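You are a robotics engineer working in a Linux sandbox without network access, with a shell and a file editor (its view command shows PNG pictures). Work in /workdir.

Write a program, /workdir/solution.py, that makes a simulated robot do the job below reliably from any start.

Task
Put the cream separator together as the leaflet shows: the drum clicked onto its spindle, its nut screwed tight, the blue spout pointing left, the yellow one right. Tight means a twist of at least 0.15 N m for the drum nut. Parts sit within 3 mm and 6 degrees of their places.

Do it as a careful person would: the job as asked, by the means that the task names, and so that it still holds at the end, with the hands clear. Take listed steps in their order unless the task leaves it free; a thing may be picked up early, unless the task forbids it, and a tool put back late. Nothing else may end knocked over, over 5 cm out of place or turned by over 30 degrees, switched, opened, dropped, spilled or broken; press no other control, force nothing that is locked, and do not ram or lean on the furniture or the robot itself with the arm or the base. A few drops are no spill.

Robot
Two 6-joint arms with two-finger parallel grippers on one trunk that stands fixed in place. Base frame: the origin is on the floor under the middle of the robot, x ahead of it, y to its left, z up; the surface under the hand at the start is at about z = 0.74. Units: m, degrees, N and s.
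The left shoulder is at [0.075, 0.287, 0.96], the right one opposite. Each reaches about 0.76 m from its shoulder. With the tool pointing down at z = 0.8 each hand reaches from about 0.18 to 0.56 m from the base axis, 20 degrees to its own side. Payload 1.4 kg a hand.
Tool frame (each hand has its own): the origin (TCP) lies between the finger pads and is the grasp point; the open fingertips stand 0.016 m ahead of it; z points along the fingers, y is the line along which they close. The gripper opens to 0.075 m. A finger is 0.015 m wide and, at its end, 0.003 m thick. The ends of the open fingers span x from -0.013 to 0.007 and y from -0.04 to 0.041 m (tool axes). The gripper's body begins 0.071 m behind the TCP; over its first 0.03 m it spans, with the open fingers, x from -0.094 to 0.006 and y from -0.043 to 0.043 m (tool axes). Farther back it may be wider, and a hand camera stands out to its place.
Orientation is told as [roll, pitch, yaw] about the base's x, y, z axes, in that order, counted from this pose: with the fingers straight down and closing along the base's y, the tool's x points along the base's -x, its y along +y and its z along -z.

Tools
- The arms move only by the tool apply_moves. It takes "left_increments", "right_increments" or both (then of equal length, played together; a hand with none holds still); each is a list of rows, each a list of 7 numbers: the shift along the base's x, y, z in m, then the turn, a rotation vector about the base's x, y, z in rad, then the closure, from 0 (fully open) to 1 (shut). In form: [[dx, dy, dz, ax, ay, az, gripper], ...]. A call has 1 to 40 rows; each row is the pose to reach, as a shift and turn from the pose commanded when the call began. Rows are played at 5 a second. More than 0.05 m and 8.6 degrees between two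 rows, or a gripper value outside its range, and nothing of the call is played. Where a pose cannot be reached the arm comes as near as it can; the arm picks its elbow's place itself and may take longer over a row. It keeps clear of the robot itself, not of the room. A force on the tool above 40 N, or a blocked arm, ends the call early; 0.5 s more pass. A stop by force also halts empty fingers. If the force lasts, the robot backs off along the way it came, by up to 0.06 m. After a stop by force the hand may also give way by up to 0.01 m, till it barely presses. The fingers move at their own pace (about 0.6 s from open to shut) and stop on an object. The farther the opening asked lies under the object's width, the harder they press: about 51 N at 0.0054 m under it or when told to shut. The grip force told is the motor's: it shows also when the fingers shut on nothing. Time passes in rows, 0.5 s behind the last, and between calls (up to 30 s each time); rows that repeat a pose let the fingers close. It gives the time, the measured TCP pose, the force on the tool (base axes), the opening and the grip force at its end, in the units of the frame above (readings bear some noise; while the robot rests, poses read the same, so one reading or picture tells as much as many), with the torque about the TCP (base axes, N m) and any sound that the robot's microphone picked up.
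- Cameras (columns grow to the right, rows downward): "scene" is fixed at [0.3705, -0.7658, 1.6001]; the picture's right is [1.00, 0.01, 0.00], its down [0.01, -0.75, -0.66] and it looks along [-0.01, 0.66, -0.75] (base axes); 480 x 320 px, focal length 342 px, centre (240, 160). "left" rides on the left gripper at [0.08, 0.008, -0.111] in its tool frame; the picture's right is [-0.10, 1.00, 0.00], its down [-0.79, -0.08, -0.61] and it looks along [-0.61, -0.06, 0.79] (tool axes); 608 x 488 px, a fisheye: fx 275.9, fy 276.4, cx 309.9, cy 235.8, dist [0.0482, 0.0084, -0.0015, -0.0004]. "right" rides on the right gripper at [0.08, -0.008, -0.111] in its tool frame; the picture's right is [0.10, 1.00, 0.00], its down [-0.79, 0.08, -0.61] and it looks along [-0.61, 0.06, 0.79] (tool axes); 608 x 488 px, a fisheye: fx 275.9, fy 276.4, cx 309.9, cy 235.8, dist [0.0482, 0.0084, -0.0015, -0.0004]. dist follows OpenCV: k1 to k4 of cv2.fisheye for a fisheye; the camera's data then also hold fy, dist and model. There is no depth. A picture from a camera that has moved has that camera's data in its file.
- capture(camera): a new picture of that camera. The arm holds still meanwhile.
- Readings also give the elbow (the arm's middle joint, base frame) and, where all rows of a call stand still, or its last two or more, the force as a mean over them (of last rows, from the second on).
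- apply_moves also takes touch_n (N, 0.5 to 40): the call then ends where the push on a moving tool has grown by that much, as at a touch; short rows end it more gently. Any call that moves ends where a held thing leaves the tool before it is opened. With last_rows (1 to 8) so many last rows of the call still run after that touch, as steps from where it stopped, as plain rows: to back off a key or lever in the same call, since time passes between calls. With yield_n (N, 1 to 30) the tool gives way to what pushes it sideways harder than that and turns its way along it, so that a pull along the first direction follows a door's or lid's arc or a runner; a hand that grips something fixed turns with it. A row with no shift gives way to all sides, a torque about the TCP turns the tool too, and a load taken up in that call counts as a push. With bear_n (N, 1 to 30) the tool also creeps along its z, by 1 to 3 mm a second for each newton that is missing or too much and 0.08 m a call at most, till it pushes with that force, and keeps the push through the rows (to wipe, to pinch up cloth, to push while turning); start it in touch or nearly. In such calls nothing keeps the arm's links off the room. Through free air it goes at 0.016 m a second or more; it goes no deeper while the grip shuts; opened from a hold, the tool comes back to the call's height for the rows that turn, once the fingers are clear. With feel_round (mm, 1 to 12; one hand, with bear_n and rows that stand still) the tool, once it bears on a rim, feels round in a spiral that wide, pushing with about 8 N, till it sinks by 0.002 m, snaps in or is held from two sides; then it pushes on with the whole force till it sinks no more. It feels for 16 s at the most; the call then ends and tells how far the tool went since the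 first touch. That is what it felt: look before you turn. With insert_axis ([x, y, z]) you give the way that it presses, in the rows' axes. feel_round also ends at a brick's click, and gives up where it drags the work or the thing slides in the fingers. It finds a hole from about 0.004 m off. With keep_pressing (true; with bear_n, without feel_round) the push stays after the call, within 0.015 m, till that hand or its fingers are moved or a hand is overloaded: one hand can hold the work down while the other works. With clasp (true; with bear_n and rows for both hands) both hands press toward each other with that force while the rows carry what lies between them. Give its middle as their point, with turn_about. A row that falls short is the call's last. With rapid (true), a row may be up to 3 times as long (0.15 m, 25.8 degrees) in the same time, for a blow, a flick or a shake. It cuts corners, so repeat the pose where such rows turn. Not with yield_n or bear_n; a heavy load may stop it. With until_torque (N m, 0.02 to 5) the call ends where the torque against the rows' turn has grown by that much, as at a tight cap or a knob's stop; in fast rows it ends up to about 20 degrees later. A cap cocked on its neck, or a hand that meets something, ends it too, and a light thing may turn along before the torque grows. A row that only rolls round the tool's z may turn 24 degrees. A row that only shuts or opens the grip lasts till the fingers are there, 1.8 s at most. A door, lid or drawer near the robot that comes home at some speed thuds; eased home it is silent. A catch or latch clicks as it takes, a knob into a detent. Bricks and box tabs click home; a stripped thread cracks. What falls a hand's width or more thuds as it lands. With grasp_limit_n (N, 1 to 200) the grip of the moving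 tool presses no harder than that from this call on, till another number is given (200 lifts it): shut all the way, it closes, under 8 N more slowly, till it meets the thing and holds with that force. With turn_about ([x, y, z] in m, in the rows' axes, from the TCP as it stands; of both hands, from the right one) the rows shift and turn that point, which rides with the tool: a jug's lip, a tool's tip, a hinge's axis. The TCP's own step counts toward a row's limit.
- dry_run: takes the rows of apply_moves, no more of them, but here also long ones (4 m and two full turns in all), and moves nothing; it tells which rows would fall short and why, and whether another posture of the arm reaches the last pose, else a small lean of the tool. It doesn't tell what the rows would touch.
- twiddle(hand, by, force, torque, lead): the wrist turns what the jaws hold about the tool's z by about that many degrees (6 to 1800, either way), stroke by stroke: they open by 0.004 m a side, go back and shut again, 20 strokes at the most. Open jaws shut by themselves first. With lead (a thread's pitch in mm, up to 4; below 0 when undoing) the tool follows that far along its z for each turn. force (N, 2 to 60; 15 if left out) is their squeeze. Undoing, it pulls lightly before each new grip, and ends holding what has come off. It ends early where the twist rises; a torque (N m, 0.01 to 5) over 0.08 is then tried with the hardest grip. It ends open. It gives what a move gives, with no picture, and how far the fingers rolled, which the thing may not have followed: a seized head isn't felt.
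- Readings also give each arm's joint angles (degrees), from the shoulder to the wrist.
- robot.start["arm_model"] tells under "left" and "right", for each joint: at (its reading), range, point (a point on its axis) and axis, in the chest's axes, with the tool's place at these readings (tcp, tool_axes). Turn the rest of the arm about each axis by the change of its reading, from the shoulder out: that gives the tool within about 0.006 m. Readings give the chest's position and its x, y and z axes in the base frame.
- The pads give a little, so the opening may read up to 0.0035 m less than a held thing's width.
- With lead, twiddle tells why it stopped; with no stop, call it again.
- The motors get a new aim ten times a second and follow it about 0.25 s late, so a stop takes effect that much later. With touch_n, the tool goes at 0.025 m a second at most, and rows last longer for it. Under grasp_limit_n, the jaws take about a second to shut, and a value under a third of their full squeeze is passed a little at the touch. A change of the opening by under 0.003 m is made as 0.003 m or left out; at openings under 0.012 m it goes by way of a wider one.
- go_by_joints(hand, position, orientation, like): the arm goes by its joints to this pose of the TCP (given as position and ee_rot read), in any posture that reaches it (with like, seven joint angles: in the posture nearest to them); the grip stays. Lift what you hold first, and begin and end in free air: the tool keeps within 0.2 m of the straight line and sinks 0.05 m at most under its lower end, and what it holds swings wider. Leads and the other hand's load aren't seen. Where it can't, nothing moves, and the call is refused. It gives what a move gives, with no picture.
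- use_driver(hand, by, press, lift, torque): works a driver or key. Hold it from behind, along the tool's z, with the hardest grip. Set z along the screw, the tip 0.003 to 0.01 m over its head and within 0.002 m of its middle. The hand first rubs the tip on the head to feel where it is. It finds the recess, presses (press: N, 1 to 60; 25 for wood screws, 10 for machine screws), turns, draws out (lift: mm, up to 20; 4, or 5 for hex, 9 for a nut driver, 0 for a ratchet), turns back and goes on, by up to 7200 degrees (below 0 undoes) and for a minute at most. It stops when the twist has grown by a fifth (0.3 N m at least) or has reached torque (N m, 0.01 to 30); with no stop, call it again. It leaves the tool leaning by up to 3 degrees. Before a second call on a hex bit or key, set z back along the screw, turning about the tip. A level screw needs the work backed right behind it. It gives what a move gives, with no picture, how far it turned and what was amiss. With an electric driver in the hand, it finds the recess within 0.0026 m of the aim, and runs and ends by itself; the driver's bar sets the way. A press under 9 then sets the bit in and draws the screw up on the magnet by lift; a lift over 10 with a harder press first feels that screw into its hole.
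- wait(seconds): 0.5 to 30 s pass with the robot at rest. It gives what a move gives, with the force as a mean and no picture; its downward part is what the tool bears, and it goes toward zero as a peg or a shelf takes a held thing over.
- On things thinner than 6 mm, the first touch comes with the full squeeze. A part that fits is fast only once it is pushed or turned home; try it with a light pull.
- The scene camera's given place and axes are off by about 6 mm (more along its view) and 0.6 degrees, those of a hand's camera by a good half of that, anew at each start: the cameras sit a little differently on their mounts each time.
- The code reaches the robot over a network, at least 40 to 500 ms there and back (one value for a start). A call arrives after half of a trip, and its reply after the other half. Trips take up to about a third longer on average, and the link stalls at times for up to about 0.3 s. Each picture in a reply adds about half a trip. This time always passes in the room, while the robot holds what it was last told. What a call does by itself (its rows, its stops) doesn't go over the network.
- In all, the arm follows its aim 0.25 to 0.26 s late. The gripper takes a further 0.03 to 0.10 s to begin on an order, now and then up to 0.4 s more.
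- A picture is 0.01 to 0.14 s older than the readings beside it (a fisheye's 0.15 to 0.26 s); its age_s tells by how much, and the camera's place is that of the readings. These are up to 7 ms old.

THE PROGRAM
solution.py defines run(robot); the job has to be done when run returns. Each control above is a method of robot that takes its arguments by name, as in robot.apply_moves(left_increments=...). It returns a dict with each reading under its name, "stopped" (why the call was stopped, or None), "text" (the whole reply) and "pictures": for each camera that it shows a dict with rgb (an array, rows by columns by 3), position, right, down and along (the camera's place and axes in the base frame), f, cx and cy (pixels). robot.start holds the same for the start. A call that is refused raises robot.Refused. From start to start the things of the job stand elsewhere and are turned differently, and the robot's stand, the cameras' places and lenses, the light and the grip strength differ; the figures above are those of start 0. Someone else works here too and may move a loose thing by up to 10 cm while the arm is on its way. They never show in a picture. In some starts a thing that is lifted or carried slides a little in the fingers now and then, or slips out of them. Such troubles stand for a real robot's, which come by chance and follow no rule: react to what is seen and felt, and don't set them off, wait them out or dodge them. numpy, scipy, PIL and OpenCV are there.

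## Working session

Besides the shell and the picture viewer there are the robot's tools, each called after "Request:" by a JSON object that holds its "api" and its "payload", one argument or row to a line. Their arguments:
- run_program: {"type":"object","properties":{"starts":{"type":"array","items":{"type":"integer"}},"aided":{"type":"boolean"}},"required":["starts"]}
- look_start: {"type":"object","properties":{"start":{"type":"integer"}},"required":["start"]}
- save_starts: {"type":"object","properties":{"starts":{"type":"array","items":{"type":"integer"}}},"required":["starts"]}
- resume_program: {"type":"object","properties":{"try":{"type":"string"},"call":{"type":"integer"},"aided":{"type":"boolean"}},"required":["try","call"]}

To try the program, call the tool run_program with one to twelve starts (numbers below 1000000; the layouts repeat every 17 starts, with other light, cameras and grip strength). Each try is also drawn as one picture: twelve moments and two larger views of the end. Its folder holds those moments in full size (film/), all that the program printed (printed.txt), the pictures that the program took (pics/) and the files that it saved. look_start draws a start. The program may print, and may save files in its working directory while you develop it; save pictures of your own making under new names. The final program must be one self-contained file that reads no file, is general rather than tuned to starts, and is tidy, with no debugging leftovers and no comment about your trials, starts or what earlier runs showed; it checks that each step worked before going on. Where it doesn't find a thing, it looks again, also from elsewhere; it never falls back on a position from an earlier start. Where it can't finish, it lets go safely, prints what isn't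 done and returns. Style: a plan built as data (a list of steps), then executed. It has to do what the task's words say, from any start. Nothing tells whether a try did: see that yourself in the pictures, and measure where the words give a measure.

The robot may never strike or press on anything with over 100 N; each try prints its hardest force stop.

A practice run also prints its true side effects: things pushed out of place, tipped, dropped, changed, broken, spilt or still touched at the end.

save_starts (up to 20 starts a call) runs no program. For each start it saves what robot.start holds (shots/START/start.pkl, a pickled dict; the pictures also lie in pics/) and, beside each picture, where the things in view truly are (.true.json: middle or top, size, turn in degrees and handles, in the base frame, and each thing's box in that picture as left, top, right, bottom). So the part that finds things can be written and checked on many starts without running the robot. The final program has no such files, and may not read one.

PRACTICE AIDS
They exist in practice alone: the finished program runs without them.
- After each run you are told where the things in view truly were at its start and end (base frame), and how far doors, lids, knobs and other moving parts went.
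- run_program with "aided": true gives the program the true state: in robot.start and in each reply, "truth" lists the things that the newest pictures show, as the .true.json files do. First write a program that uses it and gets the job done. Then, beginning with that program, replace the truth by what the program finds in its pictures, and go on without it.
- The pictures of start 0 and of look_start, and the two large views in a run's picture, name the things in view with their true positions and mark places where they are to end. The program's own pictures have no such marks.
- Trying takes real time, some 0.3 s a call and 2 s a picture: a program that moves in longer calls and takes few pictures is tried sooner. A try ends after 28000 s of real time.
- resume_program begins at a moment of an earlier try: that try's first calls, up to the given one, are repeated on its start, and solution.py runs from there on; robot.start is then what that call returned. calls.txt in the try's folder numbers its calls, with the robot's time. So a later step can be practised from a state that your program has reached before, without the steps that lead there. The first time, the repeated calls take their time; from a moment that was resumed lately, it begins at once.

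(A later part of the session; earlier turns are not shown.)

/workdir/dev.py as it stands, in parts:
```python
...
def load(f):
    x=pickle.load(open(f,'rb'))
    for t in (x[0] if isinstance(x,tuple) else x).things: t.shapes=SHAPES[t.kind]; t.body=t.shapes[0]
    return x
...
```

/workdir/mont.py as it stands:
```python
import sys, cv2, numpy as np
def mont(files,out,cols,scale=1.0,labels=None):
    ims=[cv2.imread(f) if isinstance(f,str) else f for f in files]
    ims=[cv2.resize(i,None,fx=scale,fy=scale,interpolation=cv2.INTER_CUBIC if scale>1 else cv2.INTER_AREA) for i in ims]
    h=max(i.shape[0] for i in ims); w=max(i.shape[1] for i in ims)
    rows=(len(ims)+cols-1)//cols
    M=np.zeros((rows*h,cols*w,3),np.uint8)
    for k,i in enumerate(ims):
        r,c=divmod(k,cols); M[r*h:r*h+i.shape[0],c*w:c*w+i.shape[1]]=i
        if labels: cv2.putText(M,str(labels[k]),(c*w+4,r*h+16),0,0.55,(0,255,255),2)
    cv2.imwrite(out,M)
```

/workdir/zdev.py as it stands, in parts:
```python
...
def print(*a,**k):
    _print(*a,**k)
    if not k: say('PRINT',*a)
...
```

```bash
cd /workdir && cat src/h_planning.py
```

```text
# ---------------------------------------------------------------- planning


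@dataclass(frozen=True)
class Grip:
    """A way to pinch a part, in mm: across its axis (radius 0) or by its wall, at one of these heights."""

    radius: float
    heights: tuple
    width: float
    cost: float = 0.0


GRIPS = {
    "drum bottom": [Grip(0, (48, 57, 66), 13.2), Grip(0, (2.5, 0.5), 56, 0.5)],
    "cone disc": [Grip(0, (1, 2.5, 4), 56)],
    "top disc": [Grip(0, (1, 2.5, 4), 56)],
    "drum hood": [Grip(0, (18, 24), 66)],
    "drum nut": [Grip(0, (9, 11, 13), 30)],
    "skim spout": [Grip(53.4, (34, 38), 3.2)],
    "cream spout": [Grip(53.4, (32, 38), 3.2)],
    "float chamber": [Grip(53.5, (20, 24), 3)],
    "milk float": [Grip(0, (11, 13, 15, 17), 56)],
    "milk tank": [Grip(83.4, (80, 85), 3.5)],
    "tank stopper": [Grip(0, (108, 112), 21.2)],
}
PAD = np.array([-1, 0, 8]) * MM
TAKING_PLAY, LEAVING_PLAY = 18 * MM, 10 * MM
NEAR, LIFT = 14 * MM, 40 * MM
SAFE_HEIGHT = TABLE + 110 * MM
SPINS = np.array([frame(rotation=rotation) for rotation in about(2, np.arange(24) * 15 * DEG)])
GRIPPER_BODY = np.array([[x, y, z] for z in (-71, -101) for x in (6.4, -94) for y in (-46, 46)]) * MM
GRIPPER_BALLS = np.array([[-44, 0, -125, 46], [-44, 0, -165, 52], [56, 0, -125, 18], [25, 0, -125, 18],
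                          [89, 0, -123, 30]]) * MM
WHOLE_HAND = np.array([0, 0, -40, 70]) * MM


@lru_cache(None)
def gripper_balls(opening):
    """Balls that cover the gripper with some margin, as rows of centre and radius in the tool frame."""
    blocks = [(finger, margin) for wedge, counts, margin in zip(FINGER_WEDGES, ((6, 4, 2), (5, 5, 2), (2, 6, 2)), (0, 1, 2))
              for finger in both_fingers(solid(wedge, counts), opening)] + [(solid(GRIPPER_BODY, (2, 7, 6)), 2)]
    return np.vstack([np.c_[points, np.full(len(points), margin * MM)] for points, margin in blocks] + [GRIPPER_BALLS])


def arm_balls(hand, postures, riding):
    """Centres and radii of the balls of an arm, with those that ride on its tool, for an array of postures."""
    tools, points, _ = linkage(hand, postures)
    forearm = [points[:, 3] + share * (points[:, 2] - points[:, 3]) for share in (0, 0.25, 0.5, 0.75, 1)]
    centres = riding[:, :3] @ tools[:, :3, :3].transpose(0, 2, 1) + tools[:, None, :3, 3]
    return np.hstack([centres, np.stack(forearm, 1)]), np.r_[riding[:, 3], [50 * MM] * 5]


@lru_cache(None)
def grasps(kind, grip):
    """Tool poses in the part's frame that fit this grip, at every tilt about the closing line, and their costs."""
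    body, poses, costs = SHAPES[kind][0], [], []
    finger = np.vstack([solid(wedge, (12, 8, 2)) for wedge in FINGER_WEDGES[:2]])
    for rank, height in enumerate(grip.heights):
        for tilt in np.arange(-170, 181, 10) * DEG:
            for yaw in (0, np.pi) if grip.radius else (0,):
                rotation = pointing(yaw, tilt)
                pose = frame(np.array([0, grip.radius, height]) * MM - rotation @ PAD, rotation)
                if grip.radius:
                    inside = carry(pose, finger)
                    inside = inside[inside[:, 2] < body.height, 0]
                    pose = shifted(pose, -(inside.min() + inside.max()) / 2 * X)
                balls = gripper_balls(grip.width * MM + (LEAVING_PLAY if grip.radius else 3 * MM))
                if (body.gap(carry(pose, balls[:, :3])) - balls[:, 3]).min() > 0:
                    poses.append(pose)
                    costs.append(grip.cost + 0.12 * rank + 1.5 * np.tanh(((tilt - 12 * DEG) / (55 * DEG)) ** 2))
    return np.array(poses), np.array(costs)


def squared(pose):
    """The pose spun about its own axis so that its y is level; upright poses stay as they are."""
    axis = pose[:3, 2]
    if abs(axis[2]) > 0.995:
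        return pose
    level_y = unit(np.cross(Z, axis))
    return frame(pose[:3, 3], np.stack([np.cross(level_y, axis), level_y, axis], 1))


@dataclass
class Grasp:
    """Which hand takes a thing, with the tool's pose in the thing's frame, and where it is to go from there."""

    cost: float
    hand: str
    grip: Grip
    pose: np.ndarray
    stage: np.ndarray = None


class Planner:
    """Grasps and paths. Postures here are true joint angles, not readings."""

    def __init__(self, belief, room, shunned):
        self.belief, self.room, self.shunned = belief, room, shunned

    def posture(self, hand):
        return joints_for(hand, self.belief.tool(hand))

    def room_left(self, hand, postures):
        return joint_room(postures - self.belief.joint_errors(hand))

    def riding(self, hand):
        """The balls of the gripper as it is now, and of what it holds."""
        balls, thing = [gripper_balls(round(self.belief.readings[hand].width, 3))], self.belief.held(hand)
        for shape, pose in thing.bodies(thing.pose) if thing else ():
            points = carry(pose, shape.skin(max(8 * MM, shape.reach / 5)))
            balls.append(np.c_[points, np.zeros(len(points))])
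        return np.vstack(balls)

    def clearance(self, hand, postures, riding, bodies):
        """How far the arm is from the room and these bodies, and from where the robot takes its stand to be."""
        centres, radii = arm_balls(hand, postures, riding)
        gaps = self.room.gap(centres.reshape(-1, 3), bodies).reshape(centres.shape[:2]) - radii
        centres, radii = arm_balls(hand, postures - self.belief.joint_errors(hand), gripper_balls(OPEN)[::-3])
        return np.minimum(gaps.min(1), (block_gap(centres[..., 0] - 0.158, centres[..., 2] - 0.87) - radii).min(1))

    def stance_costs(self, hand, tools, opening, bodies, rise):
        """What it costs to come straight down by rise to each tool pose: infinite if it can't be done."""
        shape, tools = tools.shape[:-2], tools.reshape(-1, 4, 4)
        low, high = joints_for(hand, tools), joints_for(hand, frame(rise * Z) @ tools)
        room = np.minimum(self.room_left(hand, low), self.room_left(hand, high))
        some = np.flatnonzero((room > 4 * DEG) & (tools[:, 2, 2] < 0.3) & (np.abs(high - low).max(1) < 50 * DEG))
        clear = np.full(len(tools), np.inf)
        for share in (0, 0.3, 0.65, 1):
            postures = joints_for(hand, frame(share * rise * Z) @ tools[some])
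            found = self.clearance(hand, postures, gripper_balls(round(opening, 3)), bodies)
            clear[some] = np.minimum(clear[some], found)
            some, found = some[found > 0.5 * MM], found[found > 0.5 * MM]
        costs = np.full(len(tools), np.inf)
        costs[some] = (np.maximum(1 - clear[some] / (4 * MM), 0) ** 2 + np.maximum(1 - found / (14 * MM), 0) ** 2
                       + 2 * np.maximum(1 - room[some] / (20 * DEG), 0) ** 2
                       + 0.4 * ((low[some, 4] - np.pi / 2) / (45 * DEG)) ** 2 + 0.15 * (low[some, 5] / (90 * DEG)) ** 2
                       + np.maximum(1 - (low[some, 2] - 25 * DEG) / (50 * DEG), 0) ** 2)
        for tool in self.shunned[hand]:
            costs += 1.5 * np.maximum(1 - strides(np.stack(np.broadcast_arrays(tools, tool), 1))[:, 0] / 0.12, 0)
        return costs.reshape(shape)

    def options(self, thing, pose, play, rise, useful=None):
        """For each hand and grip, the costs by spin and grasp of holding the thing at this pose."""
        bodies, table = self.belief.bodies(but=thing) + thing.bodies(pose), {}
        for hand in SIDE:
            for grip in GRIPS[thing.kind]:
                local, _ = grasps(thing.kind, grip)
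                some = np.isfinite(useful[hand, grip]).any(0) if useful else np.ones(len(local), bool)
                table[hand, grip] = np.full((len(SPINS), len(local)), np.inf)
                table[hand, grip][:, some] = self.stance_costs(hand, pose @ SPINS[:, None] @ local[some],
                                                               min(grip.width * MM + play, OPEN), bodies, rise)
        return table

    @staticmethod
    def match(thing, taking, leaving):
        """The best grasp that serves at both ends; a part without a nozzle may arrive at any spin."""
        best = None
        for (hand, grip), costs in taking.items():
            local, own = grasps(thing.kind, grip)
            costs = costs + own + (leaving[hand, grip] if thing.kind in SPOUTS else leaving[hand, grip].min(0))
            spin, which = np.unravel_index(costs.argmin(), costs.shape)
            if costs[spin, which] < (best.cost if best else np.inf):
                best = Grasp(costs[spin, which], hand, grip, SPINS[spin] @ local[which])
        return best

    def stages(self, thing):
        """Poses on free parts of the table at which the thing could be put down to be gripped anew."""
        places = level(TABLE + 13 * MM)
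        free = self.room.gap(places + 40 * MM * Z, self.belief.bodies(but=thing)) > 40 * MM
        free &= (self.room.to_edge.ravel() > thing.body.reach + 20 * MM) & (self.room.beside_board(places) > thing.body.reach + 5 * MM)
        for other in self.belief.known():
            if other is not thing and not other.holder:
                free &= norm((places - carry(other.pose, other.middle))[:, :2]) > other.body.reach + thing.body.reach + 10 * MM
        places = places[free & (places[:, 0] > 0.24)]
        awkward = np.minimum(*(np.abs(norm((places - shoulder(hand))[:, :2]) - 0.38) for hand in SIDE))
        awkward += 0.25 * norm(places - self.belief.where(thing)[:3, 3])
        rests = [rest for rest in thing.body.rests() if rest[0] == 0 or thing.kind in ("drum bottom", "tank stopper") and rest[0] > 80 * DEG]
        for i in leaders(places, -awkward, 0.07, 8):
            for tilt, height in rests[thing.kind == "tank stopper":]:
                for yaw in RANDOM.permutation(8) * 45 * DEG if tilt or thing.kind in SPOUTS else (0,):
                    rotation = turn(yaw * Z) @ turn(tilt * Y)
                    pose = frame([*(places[i] - rotation @ thing.middle)[:2], TABLE + height], rotation)
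                    skin = np.vstack([carry(place, shape.skin(10 * MM)) for shape, place in thing.bodies(pose)])
                    skin[:, 2] = np.maximum(skin[:, 2], TABLE + 9 * MM)
                    if self.room.gap(skin, self.belief.bodies(but=thing)).min() > 8 * MM:
                        yield pose

    def steepest(self, thing):
        """The grasp that best lets a hand push an upright thing down."""
        table = self.options(thing, thing.pose, TAKING_PLAY, LIFT)
        return self.match(thing, {(hand, grip): costs + 8 * (1 + grasps(thing.kind, grip)[0][:, 2, 2])
                                  for (hand, grip), costs in table.items()}, table)

    def transfer(self, thing, goal, rise, penalty=2.0):
        """The best grasp to bring a thing to its goal, directly or by way of a stage on the table."""
        start = thing.pose if thing.kind in SPOUTS else squared(thing.pose)
        taking = self.options(thing, start, TAKING_PLAY, LIFT)
        if not any(np.isfinite(costs).any() for costs in taking.values()):
            taking = self.options(thing, start, LEAVING_PLAY, LIFT)
        leaving = self.options(thing, goal, LEAVING_PLAY, rise)
        best, found = self.match(thing, taking, leaving), 0
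        for stage in self.stages(thing) if not best or best.cost > 2 + penalty else ():
            first = self.match(thing, taking, self.options(thing, stage, LEAVING_PLAY, LIFT, taking))
            second = first and self.match(thing, self.options(thing, stage, TAKING_PLAY, LIFT, leaving), leaving)
            if second:
                first.cost, first.stage, found = max(first.cost, second.cost) + penalty, stage, found + 1
                best = first if not best or first.cost < best.cost else best
            if found >= 8:
                break
        if best:
            best.pose = inverse(thing.pose) @ start @ best.pose
        return best

    def best_spin(self, thing, goal, rise, opening):
        """The goal, spun about its axis to where the hand that holds the thing gets there best."""
        goals = goal @ (SPINS[:1] if thing.kind in SPOUTS else SPINS)
        bodies = self.belief.bodies(but=thing)
        costs = self.stance_costs(thing.holder, goals @ inverse(thing.pose), opening, bodies, rise)
        return goals[costs.argmin()] if np.isfinite(costs.min()) else None

    def cramped(self, hand):
        """Whether the hand is close to anything."""
        return self.clearance(hand, self.posture(hand)[None], self.riding(hand), self.belief.bodies(but=None))[0] < 10 * MM

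    def longest_arc(self, hand, tool, centre):
        """The widest span of turns about the upright through centre that the tool can make, as its two ends."""
        angles = np.arange(-24, 25) * 5 * DEG
        postures = joints_for(hand, np.array([nudged(tool, np.r_[np.zeros(5), angle], centre) for angle in angles]))
        good = (self.room_left(hand, postures) > 8 * DEG) & (postures[:, 2] > 55 * DEG) & (np.abs(postures[:, 5]) < 95 * DEG)
        good &= self.clearance(hand, postures, GRIPPER_BALLS, self.belief.bodies(but=None)) > 10 * MM
        back, forth = (np.cumprod(side).sum() for side in (good[24::-1], good[24:]))
        return -5 * DEG * max(back - 1, 0), 5 * DEG * max(forth - 1, 0)

    def hover(self, hand, tool):
        """A pose high enough over a grasp to look from, moved aside if something stands close to it."""
        riding, bodies = self.riding(hand), self.belief.bodies(but=None)
        height = max(50 * MM, TABLE + 95 * MM - tool[2, 3])
        asides = np.vstack([np.zeros(3)] + [about(2, np.arange(8) * 45 * DEG) @ X * reach * MM for reach in (20, 45)])
        costs = 4 * norm(asides)
        for share in (0.25, 0.5, 0.75, 1):
            postures = joints_for(hand, np.array([shifted(tool, NEAR * Z + share * (aside + (height - NEAR) * Z)) for aside in asides]))
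            costs += np.maximum(1 - self.clearance(hand, postures, riding, bodies) / (share * 20 * MM), 0) ** 2
            costs += np.maximum(1 - self.room_left(hand, postures) / (5 * DEG), 0) * 5
        return shifted(tool, asides[costs.argmin()] + height * Z)

    def judge(self, hand, paths, riding):
        """Lengths of paths, costs for going close or low, and how much clearer they are than they must be."""
        centres, radii = arm_balls(hand, paths.reshape(-1, 6), riding)
        bodies = self.belief.bodies(but=self.belief.held(hand))
        clear = self.clearance(hand, paths.reshape(-1, 6), riding, bodies).reshape(paths.shape[:2])
        others, other_radii = arm_balls(OTHER[hand], self.posture(OTHER[hand])[None], np.vstack([GRIPPER_BALLS, WHOLE_HAND]))
        apart = norm(centres[:, ::6, None] - others) - radii[::6, None] - other_radii
        clear = np.minimum(clear, apart.min((1, 2)).reshape(clear.shape))
        low, tools = (centres[..., 2] - radii).min(1).reshape(clear.shape), tool_at(hand, paths)
        steps = strides(tools)
        along = np.c_[np.zeros(len(paths)), steps.cumsum(1)]

        def funnel(values, most, slope, from_start, to_end):
            return np.minimum(most, np.minimum(values[:, :1] + slope * from_start, values[:, -1:] + slope * to_end))

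        ends = along, along[:, -1:] - along
        floor = funnel(low, SAFE_HEIGHT, 2, *(norm((tools - tools[:, [i]])[..., :2, 3]) for i in (0, -1)))
        room = self.room_left(hand, paths)
        cramped = np.maximum(funnel(room, 6 * DEG, 1, *ends) - room, 0)
        pain = ((np.maximum(funnel(clear, 25 * MM, 0.4, *ends) - clear, 0) / (3.5 * MM)) ** 2
                + (np.maximum(floor - low, 0) / (14 * MM)) ** 2 + (cramped / (0.5 * DEG)) ** 2)
        spare = np.minimum(clear - funnel(clear - 2 * MM, 9 * MM, 0.08, *ends), 0.1 * (3 * DEG - cramped))
        return along[:, -1], np.sum((pain[:, 1:] + pain[:, :-1]) / 2 * steps, axis=1), spare.min(1)

    def paths(self, hand, tool):
        """Clear paths to a tool pose, as their postures after the start: three ways between are shifted till one is good."""
        start, riding = self.belief.tool(hand), self.riding(hand)
        ends = joints_for(hand, np.array([start, tool]))
        rough = np.vstack([riding[::4], GRIPPER_BALLS])
        shares = np.clip(np.arange(33)[:, None] / 8 - np.arange(4), 0, 1)

        def corners(twists):
            first, last = (joints_for(hand, np.array([nudged(pose, twist, pose[:3, 3]) for twist in twists[:, i]]))
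                           for pose, i in ((start, 0), (tool, 2)))
            middle = [nudged(pose, twist, pose[:3, 3]) for pose, twist in zip(tool_at(hand, (first + last) / 2), twists[:, 1])]
            return np.stack(np.broadcast_arrays(ends[0], first, joints_for(hand, np.array(middle)), last, ends[1]), 1)

        twists = np.zeros((32, 3, 6))
        twists[..., 2] = [(a, b, c) for a in (0, 0.03, 0.07, 0.12) for b in (0, 0.05) for c in (0, 0.03, 0.07, 0.12)]
        for attempt in range(120):
            vias = corners(twists)
            lengths, pains, spares = self.judge(hand, ends[0] + shares @ np.diff(vias, axis=1), rough)
            order = np.argsort(lengths + pains + (spares < 0))
            if spares[order[0]] > 0 and pains[order[0]] < 0.03 * 1.25**attempt:
                path = subdivided(hand, vias[order[0]], 12 * MM)
                if self.judge(hand, path[None], riding)[2][0] > 0:
                    yield path[1:]
                    order = order[::-1]
            sizes = RANDOM.choice([0, 0, 0.3, 1, 2.5], (24, 3, 1)) * ([20 * MM] * 3 + [5 * DEG] * 3)
            twists = np.vstack([twists[order[:3]], np.repeat(twists[order[:3]], 8, 0) + sizes * RANDOM.normal(size=(24, 3, 6))])
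```

```bash
cd /workdir && cat src/i_job.py
```

```text
# ---------------------------------------------------------------- the job


@dataclass(frozen=True)
class Step:
    """One part to fit, in mm: its foot's height over the table when seated, and lifts above that seat."""

    kind: str
    seat: float
    clear: float  # the lift at which it passes over all that is built so far
    gates: tuple  # the lifts at which a snug fit begins
    bore: float = 0  # the height of those fits in the part
    drop: float = 0  # the lift at which the fingers let go
    aim: float = 0.7  # how exactly it is aimed
    mass: float = 0.03  # in kg
    yaw: float = 0
    finish: str = None


PLAN = [
    Step("drum bottom", 89, clear=24, gates=(10.3,), drop=1, mass=0.2, finish="click"),
    *[Step("cone disc", 105.3 + 3.5 * i, clear=82 - 3.5 * i, gates=(55.7 - 3.5 * i, 41.2 - 3.5 * i), bore=16,
           drop=max(9 - 3.5 * i, 2)) for i in range(6)],
    Step("top disc", 126.3, clear=61, gates=(34.7, 20.2), bore=16, drop=2),
    Step("drum hood", 105.3, clear=84, gates=(16.7,), bore=55),
    Step("drum nut", 163.3, clear=26, gates=(13.7,), finish="screw"),
    Step("skim spout", 87.3, clear=102, gates=(12.5, 5.5), aim=1, yaw=90),
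    Step("cream spout", 131.3, clear=58, gates=(5.5,), aim=1, yaw=-90),
    Step("float chamber", 175.3, clear=22, gates=(5.5,), aim=1),
    Step("milk float", 183.3, clear=40, gates=(7,), drop=2, aim=1),
    Step("milk tank", 205, clear=24, gates=(7,), aim=1, mass=0.2),
    Step("tank stopper", 210, clear=34, gates=(20.7,), aim=1),
]
THREAD_PITCH = 1.5
TIGHT = 0.3
TRIES = 8
IN_REACH = np.minimum(*(norm(GRID - shoulder(hand)[:2]) for hand in SIDE)) < 0.8
# Where the left hand looks from first, as x, y, z, yaw and pitch; the right one mirrors it.
VIEWS = [(0.27, 0.30, 1.0, 0, 0), (0.36, 0.2, 1.0, -70, 10), (0.33, 0.12, 0.97, 30, 0), (0.30, 0.0, 0.97, -20, 10),
         (0.44, 0.02, 1.0, -55, 22), (0.50, 0.22, 1.0, -15, 22), (0.48, 0.44, 1.0, 10, 22), (0.30, 0.48, 0.99, 35, 5)]
PARKED = (0.22, 0.52, 1.03, 55, 15)
SEARCH_ORDER = [SPOUTS + ("milk tank", "float chamber", "top disc", "milk float"),
                ("cone disc", "drum hood", "drum bottom", "tank stopper", "drum nut")]


def mirrored(hand, view):
    x, y, z, yaw, pitch = view
    return frame([x, y * SIDE[hand], z], pointing(yaw * DEG * SIDE[hand], pitch * DEG))


def usual_rests(thing):
    """How a thing stands before anyone has touched it, as tilts and heights of its origin."""
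    if thing.kind in ON_PEGS:
        return [(0, PEG_SEAT)]
    if thing.kind == "tank stopper":
        return [(0, BOARD)]
    return [(tilt, TABLE + height) for tilt, height in thing.body.rests()
            if tilt == 0 or thing.kind == "drum bottom" and 100 * DEG < tilt < 130 * DEG]


def all_rests(thing):
    """Every way in which a thing may have come to lie."""
    return sorted({*usual_rests(thing), *((tilt, floor + height) for floor in (TABLE, BOARD)
                                          for tilt, height in thing.body.rests())})


class Job:
    def __init__(self, robot):
        self.rig = Rig(robot, ["base"] + [step.kind for step in PLAN])
        self.room = Room()
        self.belief.one("base").fitted = True
        self.parked = set()
        self.shunned = {hand: [] for hand in SIDE}
        self.grasp = self.hand = None

    @property
    def belief(self):
        return self.rig.belief

    @property
    def planner(self):
        return Planner(self.belief, self.room, self.shunned)

    def seat_of(self, step, lift=0, spin=np.eye(4)):
        base = self.belief.one("base").pose
        return base @ frame((step.seat + lift) * MM * Z, turn(step.yaw * DEG * Z)) @ spin

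    def lifted(self, thing, step):
        """How many millimetres a thing is over its seat."""
        return (self.belief.where(thing) - self.seat_of(step))[2, 3] / MM

    def on_stack(self, thing):
        return norm((self.belief.where(thing) - self.belief.one("base").pose)[:2, 3]) < 30 * MM

    # ---- seeing

    def survey(self):
        """Looks over the table with both hands and finds everything."""
        rig, pictures = self.rig, []
        for hand in SIDE:
            rig.anchor(hand)
        rig.move("right", [joints_for("right", mirrored("right", PARKED))], BRISK)
        for hand in SIDE:
            for view in VIEWS:
                rig.move(hand, [joints_for(hand, mirrored(hand, view))], BRISK)
                pictures.append(rig.picture(hand))
            rig.move(hand, [joints_for(hand, mirrored(hand, PARKED))], BRISK)
            self.parked.add(hand)
        readings = self.belief.readings
        belief = rig.belief = find_base(self.belief, pictures)
        self.room.map_table(belief, pictures)
        for kinds in SEARCH_ORDER:
            allowed = (self.room.to_edge > 0) & IN_REACH & ((self.room.to_tall > 0) | (kinds is SEARCH_ORDER[0]))
            for kind in kinds:
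                for thing in belief.all(kind):
                    locate(belief, pictures, thing, usual_rests(thing), allowed)
            sweep(belief, pictures, sorted(belief.known(), key=lambda thing: -thing.body.radius))
            self.room.map_table(belief, pictures)
        self.room.map_board(belief)
        belief.follow(readings)

    def look(self, hand, wanted=None):
        """Takes a picture and fits all that it shows; gives the things that fit. A held one may have slid."""
        belief, fitting = self.belief, set()
        picture = self.picture = self.rig.picture(hand)
        belief.attend(picture)
        belief.see_fingers(picture)
        for thing in sorted(belief.known(), key=lambda thing: (thing.kind != "base", -thing.body.radius)):
            if thing.kind != "base":
                belief.loosen(thing, spread(0.3, 0.3, 0.4, 0.4) if thing.holder else spread(0.1, 0.02, 0.02, 0.05))
            quality = belief.see(picture, thing) or 0
            for slide in (3, 7) if thing.holder == hand else ():
                if quality < 0.55:
                    belief.slide(thing, slide)
                    quality = belief.see(picture, thing) or 0
            if quality < LEAST_QUALITY and not thing.holder and not thing.fitted:
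                if thing is wanted or not thing.faint and in_plain_view(belief, picture, thing):
                    belief.loosen(thing, spread(3, 1.5, 2, 4))
                    quality, thing.missed = belief.see(picture, thing) or 0, True
            if quality >= LEAST_QUALITY:
                fitting.add(thing)
                thing.missed = False
        return fitting

    def confirm(self, hand, thing):
        if thing not in self.look(hand, thing):
            raise Trouble(f"the {thing.kind} is not where it was")

    def views_of(self, place):
        """Hands and tool poses to look at a place from, the nearest first."""
        views = [(hand, shifted(mirrored(hand, view), height * Z)) for hand in SIDE for view in VIEWS for height in (0, 0.07)]
        views = [(hand, tool) for hand, tool in views
                 if self.planner.room_left(hand, joints_for(hand, tool)) > 3 * DEG and self.planner.clearance(
                     hand, joints_for(hand, tool[None]), gripper_balls(OPEN), self.belief.bodies(but=None))[0] > 25 * MM]
        views = [view for i, view in enumerate(views) if not i or norm((view[1] - views[i - 1][1])[:2, 3]) > MM]
        return sorted(views, key=lambda view: norm(place - carry(view[1], np.array([-0.06, 0, 0.22]))))

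    def search(self, thing, step=None):
        """Looks for a thing round where it was last, then on the whole table; with its step, on the stack too."""
        belief, pictures = self.belief, []
        last = belief.one("base").pose[:3, 3] if thing.pose is None else carry(thing.pose, thing.middle)
        views, thing.pose = self.views_of(last), None
        for some, within in ((views[:3], 0.15), (views[3:6], 0.3), (views[6:], 2)):
            for hand, tool in sorted(some, key=lambda view: view[0] != self.hand):
                self.rig.set_opening(hand, OPEN)
                self.travel(hand, tool)
                self.look(hand)
                pictures.append(self.picture)
            readings = belief.readings
            allowed = (self.room.to_edge > 0) & IN_REACH & (norm(GRID - last[:2]) < within)
            found = locate(belief, pictures, thing, all_rests(thing), allowed)
            if step and not found:
                found = locate_over(belief, pictures, thing, self.seat_of(step), step.clear * MM)
            if found:
                sweep(belief, pictures, [thing])
            belief.follow(readings)
            if found:
                thing.missed, thing.faint = False, norm(carry(thing.pose, thing.middle) - last) < 4 * MM
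                return

    def doubted(self):
        return [thing for thing in self.belief.known() if thing.missed and not thing.fitted and not thing.holder]

    # ---- moving

    def park(self, hand):
        if hand not in self.parked:
            self.go(hand, mirrored(hand, PARKED))
            self.parked.add(hand)

    def travel(self, hand, tool, beyond=None):
        """Goes to a tool pose with the other arm out of the way."""
        self.park(OTHER[hand])
        self.parked.discard(hand)
        self.go(hand, tool, beyond)

    def go(self, hand, tool, beyond=None):
        """Takes a clear path to a tool pose, if the robot finds it in reach, and the pose beyond it too."""
        self.hand, further = hand, [] if beyond is None else [self.belief.joints_to(hand, beyond)]
        for path, _ in zip(self.planner.paths(hand, tool), range(4)):
            postures = [self.belief.joints_to(hand, pose) for pose in tool_at(hand, path)]
            if self.rig.reaches(hand, postures + further):
                self.rig.move(hand, postures, BRISK)
                if self.belief.held(hand):
                    self.belief.slide(self.belief.held(hand), 1)
                return
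        raise Trouble(f"the {hand} arm finds no clear way")

    def rise(self, hand, height):
        self.rig.glide(hand, shifted(self.belief.tool(hand), height * Z))

    # ---- handling

    def take(self, thing, grasp):
        """Grips a thing where it stands."""
        if not grasp:
            raise Trouble(f"the {thing.kind} can't be gripped where it is")
        rig, hand, self.grasp = self.rig, grasp.hand, grasp
        self.shunned[hand].append(thing.pose @ grasp.pose)
        rig.set_opening(hand, grasp.grip.width * MM + TAKING_PLAY)
        self.travel(hand, self.planner.hover(hand, thing.pose @ grasp.pose), thing.pose @ grasp.pose)
        self.confirm(hand, thing)
        if any(norm((other.pose - thing.pose)[:2, 3]) < 0.3 for other in self.doubted()):
            raise Trouble("something nearby has moved")
        rig.glide(hand, shifted(thing.pose @ grasp.pose, NEAR * Z))
        self.confirm(hand, thing)
        rig.glide(hand, thing.pose @ grasp.pose, SLOW)
        for _ in range(2):
            tool = self.belief.tool(hand)[:3, 3]
            if norm(shift := (thing.pose @ grasp.pose)[:3, 3] - tool) > 1.2 * MM:
                rig.nudge(hand, tool, shift)
        rig.set_opening(hand, 0)
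        if not self.holds(hand):
            thing.missed = True
            raise Trouble(f"the fingers did not close on the {thing.kind}")
        self.shunned[hand].pop()
        self.belief.suppose(thing, thing.pose, spread(1.5, 1.5, 2.5, 2.5), hand)

    def holds(self, hand):
        width = self.grasp.grip.width * MM
        return max(width - 5 * MM, 0.5 * MM) < self.rig.width(hand) < width + 4 * MM

    def lift(self, thing, step):
        """Lifts a held thing clear of what it stands on."""
        self.rig.servos[thing.holder].mass = step.mass
        self.rise(thing.holder, max(step.clear - self.lifted(thing, step), 5) * MM if self.on_stack(thing) else LIFT)
        self.confirm(thing.holder, thing)

    def let_go(self, hand, thing, rests_at, rise, doubt=2):
        """Opens the fingers and takes the hand away upward."""
        self.rig.set_opening(hand, self.rig.width(hand) + LEAVING_PLAY + 1.5 * MM)
        self.belief.suppose(thing, rests_at, spread(doubt, doubt, doubt, 3))
        self.rig.servos[hand].mass = 0
        self.rise(hand, rise)

    def set_down(self, thing, stages):
        """Puts a held thing on the table, at the first of these poses that the hand can reach."""
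        hand = thing.holder
        stages = (self.planner.best_spin(thing, stage, LIFT, self.rig.width(hand) + LEAVING_PLAY) for stage in stages)
        stage = next((stage for stage in stages if stage is not None), None)
        if stage is None:
            raise Trouble(f"the {thing.kind} can't be put down as it is held")
        self.travel(hand, shifted(stage, LIFT * Z) @ inverse(thing.pose), stage @ inverse(thing.pose))
        self.confirm(hand, thing)
        self.rig.glide(hand, shifted(stage, 6 * MM * Z) @ inverse(thing.pose))
        self.rig.glide(hand, shifted(stage, -2 * MM * Z) @ inverse(thing.pose), SLOW, free=False)
        self.let_go(hand, thing, self.belief.where(thing), LIFT)
        self.confirm(hand, thing)

    def fetch(self, thing, step):
        """Gets a thing into a hand that can fit it, with a change of grip on the table if need be."""
        for _ in range(3):
            self.take(thing, self.planner.transfer(thing, self.seat_of(step, step.drop), (step.clear - step.drop) * MM))
            self.lift(thing, step)
            if self.grasp.stage is None:
                return
            self.set_down(thing, chain([self.grasp.stage], self.planner.stages(thing)))
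        raise Trouble(f"no good grip on the {thing.kind} was found")

    # ---- fitting

    def pass_gate(self, thing, step, lift, rubs):
        """Lowers a held part a little way into a snug fit, rubbing it about by these reaches; True if it went in."""
        rig, hand, bore = self.rig, thing.holder, step.bore * MM * Z
        gate = carry(self.seat_of(step, lift), bore)

        def point():
            return carry(self.belief.where(thing), bore)

        for _ in range(3):
            miss = point() + rig.sinking(hand, point(), (point() - gate)[2])[1] - gate
            if norm(miss) < step.aim * MM:
                break
            rig.move(hand, [rig.joints(hand) + rig.swing(hand, point(), -miss)], SLOW)
        rig.move(hand, [rig.joints(hand) + rig.sinking(hand, point(), (point() - gate)[2] + 7 * MM)[0]], SLOW, free=False)
        for reach in (*rubs, None):
            if (point() - gate)[2] < -3.2 * MM:
                return True
            if reach:
                rig.rub(hand, point(), gate - point(), reach * MM)
        return False

    def insert(self, thing, step):
        """Lowers a held part onto the stack."""
        rig, hand = self.rig, thing.holder
        low = self.seat_of(step, step.drop)
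        goal = self.planner.best_spin(thing, low, (step.clear - step.drop) * MM, rig.width(hand) + LEAVING_PLAY)
        if goal is None:
            raise Trouble(f"the {thing.kind} can't be fitted as it is held")

        def tool(lift):
            return self.seat_of(step, lift, inverse(low) @ goal) @ inverse(thing.pose)

        self.shunned[hand].append(tool(step.drop))
        self.travel(hand, tool(step.clear), tool(step.drop))
        self.confirm(hand, thing)
        for gate in step.gates:
            for attempt in range(3):
                if attempt or self.lifted(thing, step) > gate + 11:
                    rig.glide(hand, tool(gate + 8))
                    self.confirm(hand, thing)
                if self.pass_gate(thing, step, gate, (2.5, 4) if step.aim < 1 else (1.5,) * (attempt == 2)):
                    break
            else:
                raise Trouble(f"the {thing.kind} does not go in")
        if self.lifted(thing, step) > step.drop + 1.5 or step.kind in SPOUTS:
            rig.glide(hand, tool(step.drop - 1), CALM, free=False)
        self.shunned[hand].pop()

    def seated(self, thing, step):
        error = difference(self.belief.where(thing), self.seat_of(step))
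        return norm(error[:3]) < 2.5 * MM and angle_between(self.belief.where(thing)[:3, 2], Z) < 3 * DEG

    def release(self, thing, step):
        """Lets a part go on the stack, and checks that it sits in its place."""
        hand, turned = self.hand, heading(self.belief.where(thing)[:, 0]) - heading(self.seat_of(step)[:, 0])
        self.let_go(hand, thing, self.seat_of(step, 0, frame(rotation=turn(turned * Z))), (step.clear - step.drop) * MM, 0.7)
        if step.finish:
            return
        self.confirm(hand, thing)
        if not self.seated(thing, step):
            thing.missed = True
            raise Trouble(f"the {thing.kind} does not sit right")

    def click(self, thing, step):
        """Presses the drum home, with a steeper grip if the hand leans too far to push."""
        if angle_between(self.belief.tool(thing.holder)[:3, 2], -Z) > 32 * DEG:
            self.let_go(thing.holder, thing, self.belief.where(thing), LIFT)
            self.confirm(self.hand, thing)
            self.take(thing, self.planner.steepest(thing))
        self.rig.sounds = ""
        for force in (22, 32):
            self.rig.press(thing.holder, self.belief.where(thing)[:3, 3], -force * Z)
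            if "snap" in self.rig.sounds:
                return
        raise Trouble("the drum does not click")

    def screw(self, thing, step):
        """Runs the nut down stroke by stroke with a light grip, and tightens it in short turns with a firm one."""
        rig, hand = self.rig, thing.holder

        def carried(tool, angles, sink=0):
            return [nudged(tool, np.r_[0, 0, -sink, 0, 0, angle], self.seat_of(step)[:3, 3]) for angle in angles]

        def grip(pitch):
            pad = self.seat_of(step, self.lifted(thing, step) + 13)[:3, 3]
            rotation = pointing(heading(pad - shoulder(hand)), pitch)
            return frame(pad - rotation @ PAD, rotation)

        def arc(tool):
            return self.planner.longest_arc(hand, tool, self.seat_of(step)[:3, 3])

        start = self.belief.tool(hand)
        rig.wind(hand, carried(start, np.linspace(0, max(arc(start)[0], -90 * DEG), 14), 2 * MM))
        self.belief.suppose(thing, self.seat_of(step, np.clip(self.lifted(thing, step), 0, 10)), spread(0.3, 1.5, 1, 0.1))
        pitch = max(np.arange(15, 50, 5) * DEG, key=lambda pitch: min(np.ptp(arc(grip(pitch))), 170 * DEG) - 0.7 * pitch)
        last, first = arc(grip(pitch))
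        for stroke in range(int(10 * 2 * np.pi / max(first - last, 60 * DEG))):
            rig.set_opening(hand, 44 * MM)
            tools = carried(grip(pitch), np.linspace(last if stroke else wrap(heading(-self.belief.tool(hand)[:3, 0]) - heading(-grip(pitch)[:3, 0])), first, 12))
            rig.move(hand, [self.belief.joints_to(hand, tool) for tool in tools], BRISK)
            self.confirm(hand, thing)
            near = self.lifted(thing, step) < 1
            rig.set_opening(hand, 0, 30 if near else 14)
            tools = carried(self.belief.tool(hand), np.linspace(0, last - first, int((first - last) / (7 * DEG)) + 2), 2 * MM)
            rows = 2 if near else len(tools)
            for row in range(0, len(tools) - 1, rows):
                if rig.wind(hand, tools[row:row + rows + 1]) > TIGHT and near:
                    return
            sunk = min(THREAD_PITCH * (first - last) / (2 * np.pi), self.lifted(thing, step))
            thing.pose = shifted(thing.pose, -sunk * MM * Z)
            self.belief.loosen(thing, spread(0.1, 0.4, 0.5, 0))
        raise Trouble("the nut does not come tight")

    # ---- the plan

    def fit(self, thing, step):
        """Puts the step's part in its place."""
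        if not thing.holder:
            for other in self.doubted() + [thing] * (thing.pose is None):
                self.search(other, step if other is thing else None)
            if thing.pose is None:
                raise Trouble(f"the {thing.kind} was not found")
            if self.seated(thing, step) and not step.finish:
                return
            self.fetch(thing, step)
        self.insert(thing, step)
        if step.finish:
            getattr(self, step.finish)(thing, step)
        self.release(thing, step)

    def recover(self, thing, step, regrip):
        """Gets the hand clear after a trouble, with the thing if it still has it."""
        hand = self.hand
        if thing.holder and not self.holds(hand):
            self.belief.suppose(thing, self.belief.where(thing), spread(5, 5, 5, 5))
            self.rig.servos[hand].mass, thing.missed = 0, True
        if thing.holder:
            self.lift(thing, step)
            if regrip:
                self.set_down(thing, self.planner.stages(thing))
        elif hand not in self.parked:
            if self.rig.closure[hand] == 1:
                self.rig.set_opening(hand, self.rig.width(hand) + TAKING_PLAY)
            if self.planner.cramped(hand):
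                self.rise(hand, LIFT)

    def carry_out(self, step):
        """Does one step, trying anew after each trouble."""
        thing = min((thing for thing in self.belief.all(step.kind) if not thing.fitted), key=lambda thing: thing.pose is None)
        for attempt in range(TRIES):
            try:
                if attempt:
                    self.recover(thing, step, regrip=attempt % 2 == 0)
                self.fit(thing, step)
                thing.fitted, self.shunned = True, {hand: [] for hand in SIDE}
                return
            except (Trouble, self.rig.robot.Refused) as trouble:
                print(f"{step.kind}: {trouble}")
        raise Trouble(f"the {step.kind} could not be fitted")
```

```bash
cd /workdir && ls runs | tail -5; cat runs/034_start6/trace.txt | tail -50; cat x5.py x6.py; cat dev.py; ls runs/034_start6
```

```text
030_start6
031_start6
032_start6
033_start6
034_start6
[450 1099] CHECKPOINT 13 call 450
[450 1099] TAKE milk float left cost2.9 w56 tilt50 h21 [294.6  38.7 761.1] [ 48.9  27.  154.  -51.   92.    1.1] 
[454 1109] look l base.66 floa.68 | floa [-101.    10.5    0.7] tilt[-0.2  0.4] yaw-0
[456 1113] look l base.68 floa.75 | floa [-101.1   10.6    0.7] tilt[-0.2  0.3] yaw-0
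[460 1122]   grip 0->55.0 52.6N
[462 1125] look l base.74 floa.76 | floa [-104.3   12.8   36.1] tilt[ 1.  -0.7] yaw-0
[464 1134]   move 35.0 err [ 1.8 -0.8  1.1] [  2.2  -0.5 224.7] tilt[-0.1  0.3] yaw0 F [ 1.8 -0.5  0.4]
[465 1134] look l floa.63 | floa [  2.5  -1.6 224.2] tilt[-0.2  0.7] yaw0
[466 1137]   move 12.0 err [ 0.2 -0.2  0.3] [  0.6   0.2 198.8] tilt[-0.3 -0. ] yaw-0 F [-0.8 -0.2 -0.9]
[467 1137] look l base.46 floa.69 | floa [  0.5   0.3 198.5] tilt[-0.2 -0.3] yaw-0
[468 1140]   move 4.0 err [-0.5 -0.6  1.9] [ -0.9   0.1 185.4] tilt[ 1.3 -1.3] yaw-0 F [ 0.   1.1 -0.1]
[471 1145] look l floa.76 | floa [ -0.3   0.2 184.3] tilt[-0.1  0.3] yaw-0
[472 1145] TRUTH [('milk float', [0.404, 0.032, 0.932], 17.0, 0, [0.924, 0.941])]
[472 1145] CHECKPOINT 14 call 472
[472 1145] TAKE milk tank left cost1.2 w3.5 tilt40 h90 [601.5  17.1 830.3] [ 25.4  59.7  55.2  26.7  77.9 -14.8] 
[476 1154] look l tank.66 | tank [256.8  62.5  -0. ] tilt[ 0.  -0.1] yaw2
[478 1157] look l tank.63 | tank [256.8  62.4  -0. ] tilt[ 0.  -0.1] yaw2
[482 1165]   grip 0->5.1 53.2N
[484 1168] look l tank.54 | tank [251.   63.   33.5] tilt[ 1.3 -1. ] yaw2
[486 1176]   move 35.0 err [-2.3 -2.3 -1. ] [ -4.2  -3.8 225.5] tilt[1.  0.9] yaw0 F [-1.4  1.5 -4.5]
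[487 1176] look l tank.73 | tank [ -4.6  -4.2 225.6] tilt[0.9 1. ] yaw-0
[488 1178]   move 12.0 err [-2.3 -1.  -0.7] [ -3.7  -2.1 217.4] tilt[0.8 0.5] yaw-0 F [ 0.8 -0.9 -1.7]
[489 1178] look l tank.70 | tank [ -4.1  -2.  217.1] tilt[0.8 0.4] yaw-0
[490 1181]   move 4.0 err [-1.7 -0.8 -0.5] [ -2.1  -1.4 218.2] tilt[0.3 0.3] yaw0 F [ 0.8 -1.1 -1.3]
[491 1183]   move 4.0 err [-0.5 -0.4  0.6] [ -0.3  -0.5 219.9] tilt[-0.2  0.2] yaw1 F [-0.1  1.  -2.9]
[492 1186]   move 4.0 err [-0.3 -0.2  1.8] [ -0.3  -0.6 207. ] tilt[ 0.9 -1.1] yaw1 F [ 0.3  0.4 -3.1]
[493 1188]   move 12.0 err [ 0.3 -0.1  2.5] [  0.   -0.2 206. ] tilt[-0.   0.1] yaw0 F [ 0.9 -2.3 -0.5]
[496 1192] look l tank.70 | tank [ -0.2  -0.1 205.2] tilt[ 0.1 -0. ] yaw0
[497 1192] TRUTH [('milk tank', [0.405, 0.029, 0.995], -90.0, 0, [0.945, 1.045])]
[497 1192] CHECKPOINT 15 call 497
[497 1192] TAKE tank stopper right cost0.4 w21.2 tilt40 h113 [ 452.6 -413.3  865.9] [-16.3  12.7 124.6   2.9  89.1  -1. ] 
[503 1208] look r stop.54 | stop [  66.8 -433.1   12.2] tilt[ 0. -0.] yaw1
[505 1212] look r stop.52 | stop [  66.9 -432.8   12.3] tilt[-0.  0.] yaw1
[507 1216]   grip 0->20.7 54.2N
[509 1220] look r stop.58 | stop [  62.8 -432.1   51.3] tilt[1.6 0.2] yaw1
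[511 1228]   move 35.0 err [-1.8 -3.2  0.8] [ -1.4  -4.1 245.1] tilt[0.  0.2] yaw59 F [1.9 1.6 1.9]
[512 1228] look r stop.82 | stop [ -2.   -4.  245.7] tilt[ 0.3 -0.1] yaw59
[513 1231]   move 12.0 err [-0.3  1.6 -0.8] [ -0.2   1.5 237.9] tilt[-0. -0.] yaw60 F [0.5 1.4 0.6]
[514 1231] look r stop.81 | stop [ -0.3   1.2 238. ] tilt[0.1 0.1] yaw60
[515 1233]   move 4.0 err [-0.8 -0.7 -0.7] [ -1.4  -1.2 237. ] tilt[0.4 0.4] yaw60 F [-0.7 -0.6 -0.4]
[516 1235]   move 4.0 err [-0.3 -0.5 -0.3] [ -0.7  -1.1 237.4] tilt[0.3 0.3] yaw60 F [1.2 2.  1.2]
[517 1237]   move 4.0 err [-1.3 -0.9  1.5] [ -1.5  -1.4 225.5] tilt[1.5 1.5] yaw60 F [-1.6 -2.2 -2.7]
[518 1240]   move 12.0 err [-2.5 -2.2 15.7] [  0.2  -0.1 225.6] tilt[-1.5 -1.1] yaw60 F [-0.7 -0.7  4.1]
[521 1245] look r stop.51 | stop [ -0.   -0.1 210.6] tilt[-0.3 -0.2] yaw60
[522 1245] TRUTH [('tank stopper', [0.404, 0.03, 1.025], -40.0, 3, [0.963, 1.086])]
[522 1245] CHECKPOINT 16 call 522
def before(job):
    step=PLAN[9]; thing=job.belief.one('drum nut'); hand=thing.holder; CUR['thing']=thing
    job.screw(thing,step); job.let_go(hand,thing,job.seat_of(step),26*MM); job.look(hand); thing.fitted=True
    return 10
def run(robot):
    SPY[0]=spy=Spy(robot); job=Job(robot); rig=job.rig
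    for h in SIDE: rig.anchor(h)
    rig.move('right',[joints_for('right',mirrored('right',PARKED))],BRISK)
    out=[]; rng=np.random.default_rng(1); hand='left'
    def sample():
        while 1:
            p=np.array([rng.uniform(0.18,0.42),rng.uniform(-0.15,0.55),rng.uniform(0.75,0.95)])
            T=frame(p,pointing(heading(p-shoulder(hand))+rng.normal()*45*DEG,rng.uniform(-20,70)*DEG))
            q=joints_for(hand,T)
            if joint_room(q)>4*DEG and q[2]>100*DEG: return q
    for k in range(700):
        q=sample(); path=np.linspace(rig.joints(hand),q,21)[1:]
        r=robot.dry_run(left_increments=rig.rows(hand,path).tolist())
        out.append((path,r['text']))
    pickle.dump(out,open('dry.pkl','wb'))
import glob,pickle,json,time,sys
import types
src=''.join(open(f).read() for f in sorted(glob.glob('/workdir/src/[a-y]_*.py')))
import os
if open('/workdir/lib.py').read()!=src:
    open(f'/workdir/lib.{os.getpid()}','w').write(src); os.replace(f'/workdir/lib.{os.getpid()}','/workdir/lib.py')
from lib import *
import lib
from mont import mont
np.set_printoptions(suppress=True,linewidth=200,precision=2)
def pose_of(r,h): return frame(r[h+'_position'],Rotation.from_euler('xyz',r[h+'_ee_rot'],degrees=True).as_matrix()@DOWN)
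def old_pics(f):
    L=pickle.load(open(f,'rb')); out=[]; cmd={}
    for e in L:
        cmd[e['h']]=joints_for(e['h'],frame(*e['cmd']))
        if e['kind']=='cap':
            rd={}
            for h in SIDE:
                q=joints_for(h,pose_of(e['r'],h)); rd[h]=Reading(q,cmd.get(h,q)-q,e['r'][h+'_width'])
            out.append(Picture(e['pic'],e['h'],rd))
    return out
def truth(s):
    tr={}
    for c in ['scene','left','right']:
        for t in json.load(open(f'/workdir/shots/{s%17}/pics/000_{c}.true.json'))['things']: tr[(t['name'],tuple(t['centre']))]=t
    return [t for t in tr.values() if t['name'] in SHAPES]
def true_pose(t):
    p=np.array([*t['centre'][:2],t['foot_top_z'][0]]); R=turn(t['yaw']*DEG*Z)
    if 'spout' in t['name']: p-=0.039*R[:,0]
    return frame(p,R)
def draw(B,pic,scale=2,things=None,rot=True):
    im=cv2.resize(np.ascontiguousarray(pic.rgb[:370,:,::-1]),None,fx=scale,fy=scale,interpolation=cv2.INTER_CUBIC)
    for t in things or B.known():
        for u,v in pic.project(B.visible_edges(pic,t,B.where(t))[0]): cv2.circle(im,(int(round((u+.5)*scale-.5)),int(round((v+.5)*scale-.5))),0 if scale<3 else 1,(255,0,255),-1)
    return cv2.rotate(im,cv2.ROTATE_180) if rot else im
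KINDS=['base','drum bottom']+['cone disc']*6+['top disc','drum hood','drum nut','skim spout','cream spout','float chamber','milk float','milk tank','tank stopper']
def zoomed(B,p,target,half,W=480,things=None,up=Z,marks=True):
    o=p.eye; a=target-o; D=norm(a); a=a/D; r=unit(np.cross(a,up)); d=np.cross(a,r); f=W/2/(half/D)
    u,v=np.meshgrid(np.arange(W)-W/2,np.arange(W)-W/2)
    m=p.project(o+(a+u[...,None]/f*r+v[...,None]/f*d)).astype(np.float32)
    im=cv2.remap(np.ascontiguousarray(p.rgb[...,::-1]),m[...,0],m[...,1],cv2.INTER_LANCZOS4)
    for t in (things or B.known()) if marks else []:
        c=B.visible_edges(p,t,B.where(t))[0]-o
        for x,y,z in zip(c@r,c@d,c@a):
            if z>0: cv2.circle(im,(int(round(x/z*f+W/2)),int(round(y/z*f+W/2))),1,(255,0,255),-1)
    return im

def load(f):
    x=pickle.load(open(f,'rb'))
    for t in (x[0] if isinstance(x,tuple) else x).things: t.shapes=SHAPES[t.kind]; t.body=t.shapes[0]
    return x
def ALLSH(): return [x for v in SHAPES.values() for x in v]+[PEG,COLLAR,HOLDER,COLUMN,TRUNK]
class Un(pickle.Unpickler):
    def persistent_load(s,i): return None if i=='robot' else ALLSH()[i[1]]
    def find_class(s,m,n):
        if n=='eval': return lambda x: getattr(lib,x)
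        return super().find_class(m,n)
def state(f):
    job=Un(open('/workdir/runs/'+f,'rb')).load()[0]
    if not hasattr(job,'shunned'): job.shunned={h:[] for h in SIDE}
    return job
def logged(f):
    """Belief and Picture rebuilt from a logged look; the arm's errors are frozen."""
    d=pickle.load(open(f,'rb')); h=d['hand']; B=Belief([k for k,_,_ in d['things']])
    B.covariance*=0; B.errors={x:np.zeros(36) for x in SIDE}
    q=joints_for(h,d['tool']); B.readings={x:Reading(q,np.zeros(6),d['width']) for x in SIDE}
    B.errors[h][SEAT]=difference(inverse(d['tool'])@d['pose'],MOUNT[h])
    for t,(k,pose,holder) in zip(B.things,d['things']): t.pose=pose
    p=Picture(dict(rgb=cv2.imdecode(d['jpg'],1)[...,::-1],f=d['focal'][0],fy=d['focal'][1],cx=d['centre'][0]+.5,cy=d['centre'][1]+.5,dist=d['bend'][:4][::-1]),h,B.readings)
    B.attend(p); return B,p
def try_shapes(kind,files,profiles,dev=(1.5,1.5,2,1)):
    L=[logged(f) for f in files]; P0=[B.one(kind).pose for B,p in L]
    for name,shape in profiles.items():
        qs=[]
        for (B,p),pose in zip(L,P0):
            t=B.one(kind); t.body=shape; t.shapes=[shape]+t.shapes[1:]; B.suppose(t,pose,spread(*dev)); qs.append(B.see(p,t,9) or 0)
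        print(name,np.round(np.mean(qs),3),np.round(qs,2))
calls.txt
film
film.png
look0454.pkl
look0456.pkl
look0462.pkl
look0465.pkl
look0467.pkl
look0471.pkl
look0476.pkl
look0478.pkl
look0484.pkl
look0487.pkl
look0489.pkl
look0496.pkl
look0503.pkl
look0505.pkl
look0509.pkl
look0512.pkl
look0514.pkl
look0521.pkl
pics
printed.txt
servo.txt
solution.py
state13.pkl
state14.pkl
state15.pkl
state16.pkl
trace.txt
```

```bash
cd /workdir && ls shots | head -30; ls shots/0; python3 -c "
import json,glob
for f in glob.glob('shots/0/pics/*scene*.true.json'):
    for t in json.load(open(f)): print(t)
" | cut -c1-400
```

```text
0
1
10
11
12
13
14
15
16
2
3
4
5
6
7
8
9
pics
start.pkl
time_s
things
```

```bash
cd /workdir && cat sh2.py; python3 sh.py 034_start6 512 514 521 raw; ls runs/034_start6/film; cat runs/034_start6/printed.txt | tail -30 | cut -c1-600
```

```text
# big zoom with gamma: sh2.py RUN n.. [half=mm]
import sys,glob,pickle,cv2,numpy as np
from mont import mont
run=glob.glob('/workdir/runs/'+sys.argv[1]+'*')[0]; opt=dict(a.split('=') for a in sys.argv[2:] if '=' in a); ims=[[],[]]; ns=[int(a) for a in sys.argv[2:] if a.isdigit()]
U=lambda v:v/np.linalg.norm(v)
for n in ns:
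    d=pickle.load(open(f'{run}/look{n:04}.pkl','rb')); im=cv2.imdecode(d['jpg'],1); o=d['pose'][:3,3]; R=d['pose'][:3,:3]
    def proj(p):
        c=(p-o)@R; r=np.maximum(np.hypot(c[...,0],c[...,1]),1e-9); t=np.minimum(np.arctan2(r,c[...,2]),1.6); return c[...,:2]*(t*np.polyval(d['bend'],t*t)/r)[...,None]*d['focal']+d['centre']
    W=460; H=int(W*float(opt.get('h',0.7))); a=d['target']-o; D=np.linalg.norm(a); a=a/D; r=U(np.cross(a,[0,0,1])); dn=np.cross(a,r); f=W/2/(float(opt.get('half',36))/1000/D)
    u,v=np.meshgrid(np.arange(W)-W/2,np.arange(H)-H/2); m=proj(o+(a+u[...,None]/f*r+v[...,None]/f*dn)).astype(np.float32)
    im=cv2.remap(im,m[...,0],m[...,1],cv2.INTER_LANCZOS4); im=(np.clip(im/np.percentile(im,99),0,1)**0.6*255).astype(np.uint8); c=d['edges']-o
    ims[0].append(im.copy())
    for x,y,z in zip(c@r,c@dn,c@a):
        if z>0.01: cv2.circle(im,(int(round(x/z*f+W/2)),int(round(y/z*f+H/2))),1,(255,0,255),-1)
    ims[1].append(im)
mont(ims[0]+ims[1],'/workdir/v/a.png',len(ns),labels=ns*2)
00_1099s.png
01_1099s.png
02_1100s.png
03_1100s.png
04_1146s.png
05_1146s.png
06_1193s.png
07_1193s.png
08_1246s.png
09_1246s.png
10_1246s.png
11_1246s.png
```

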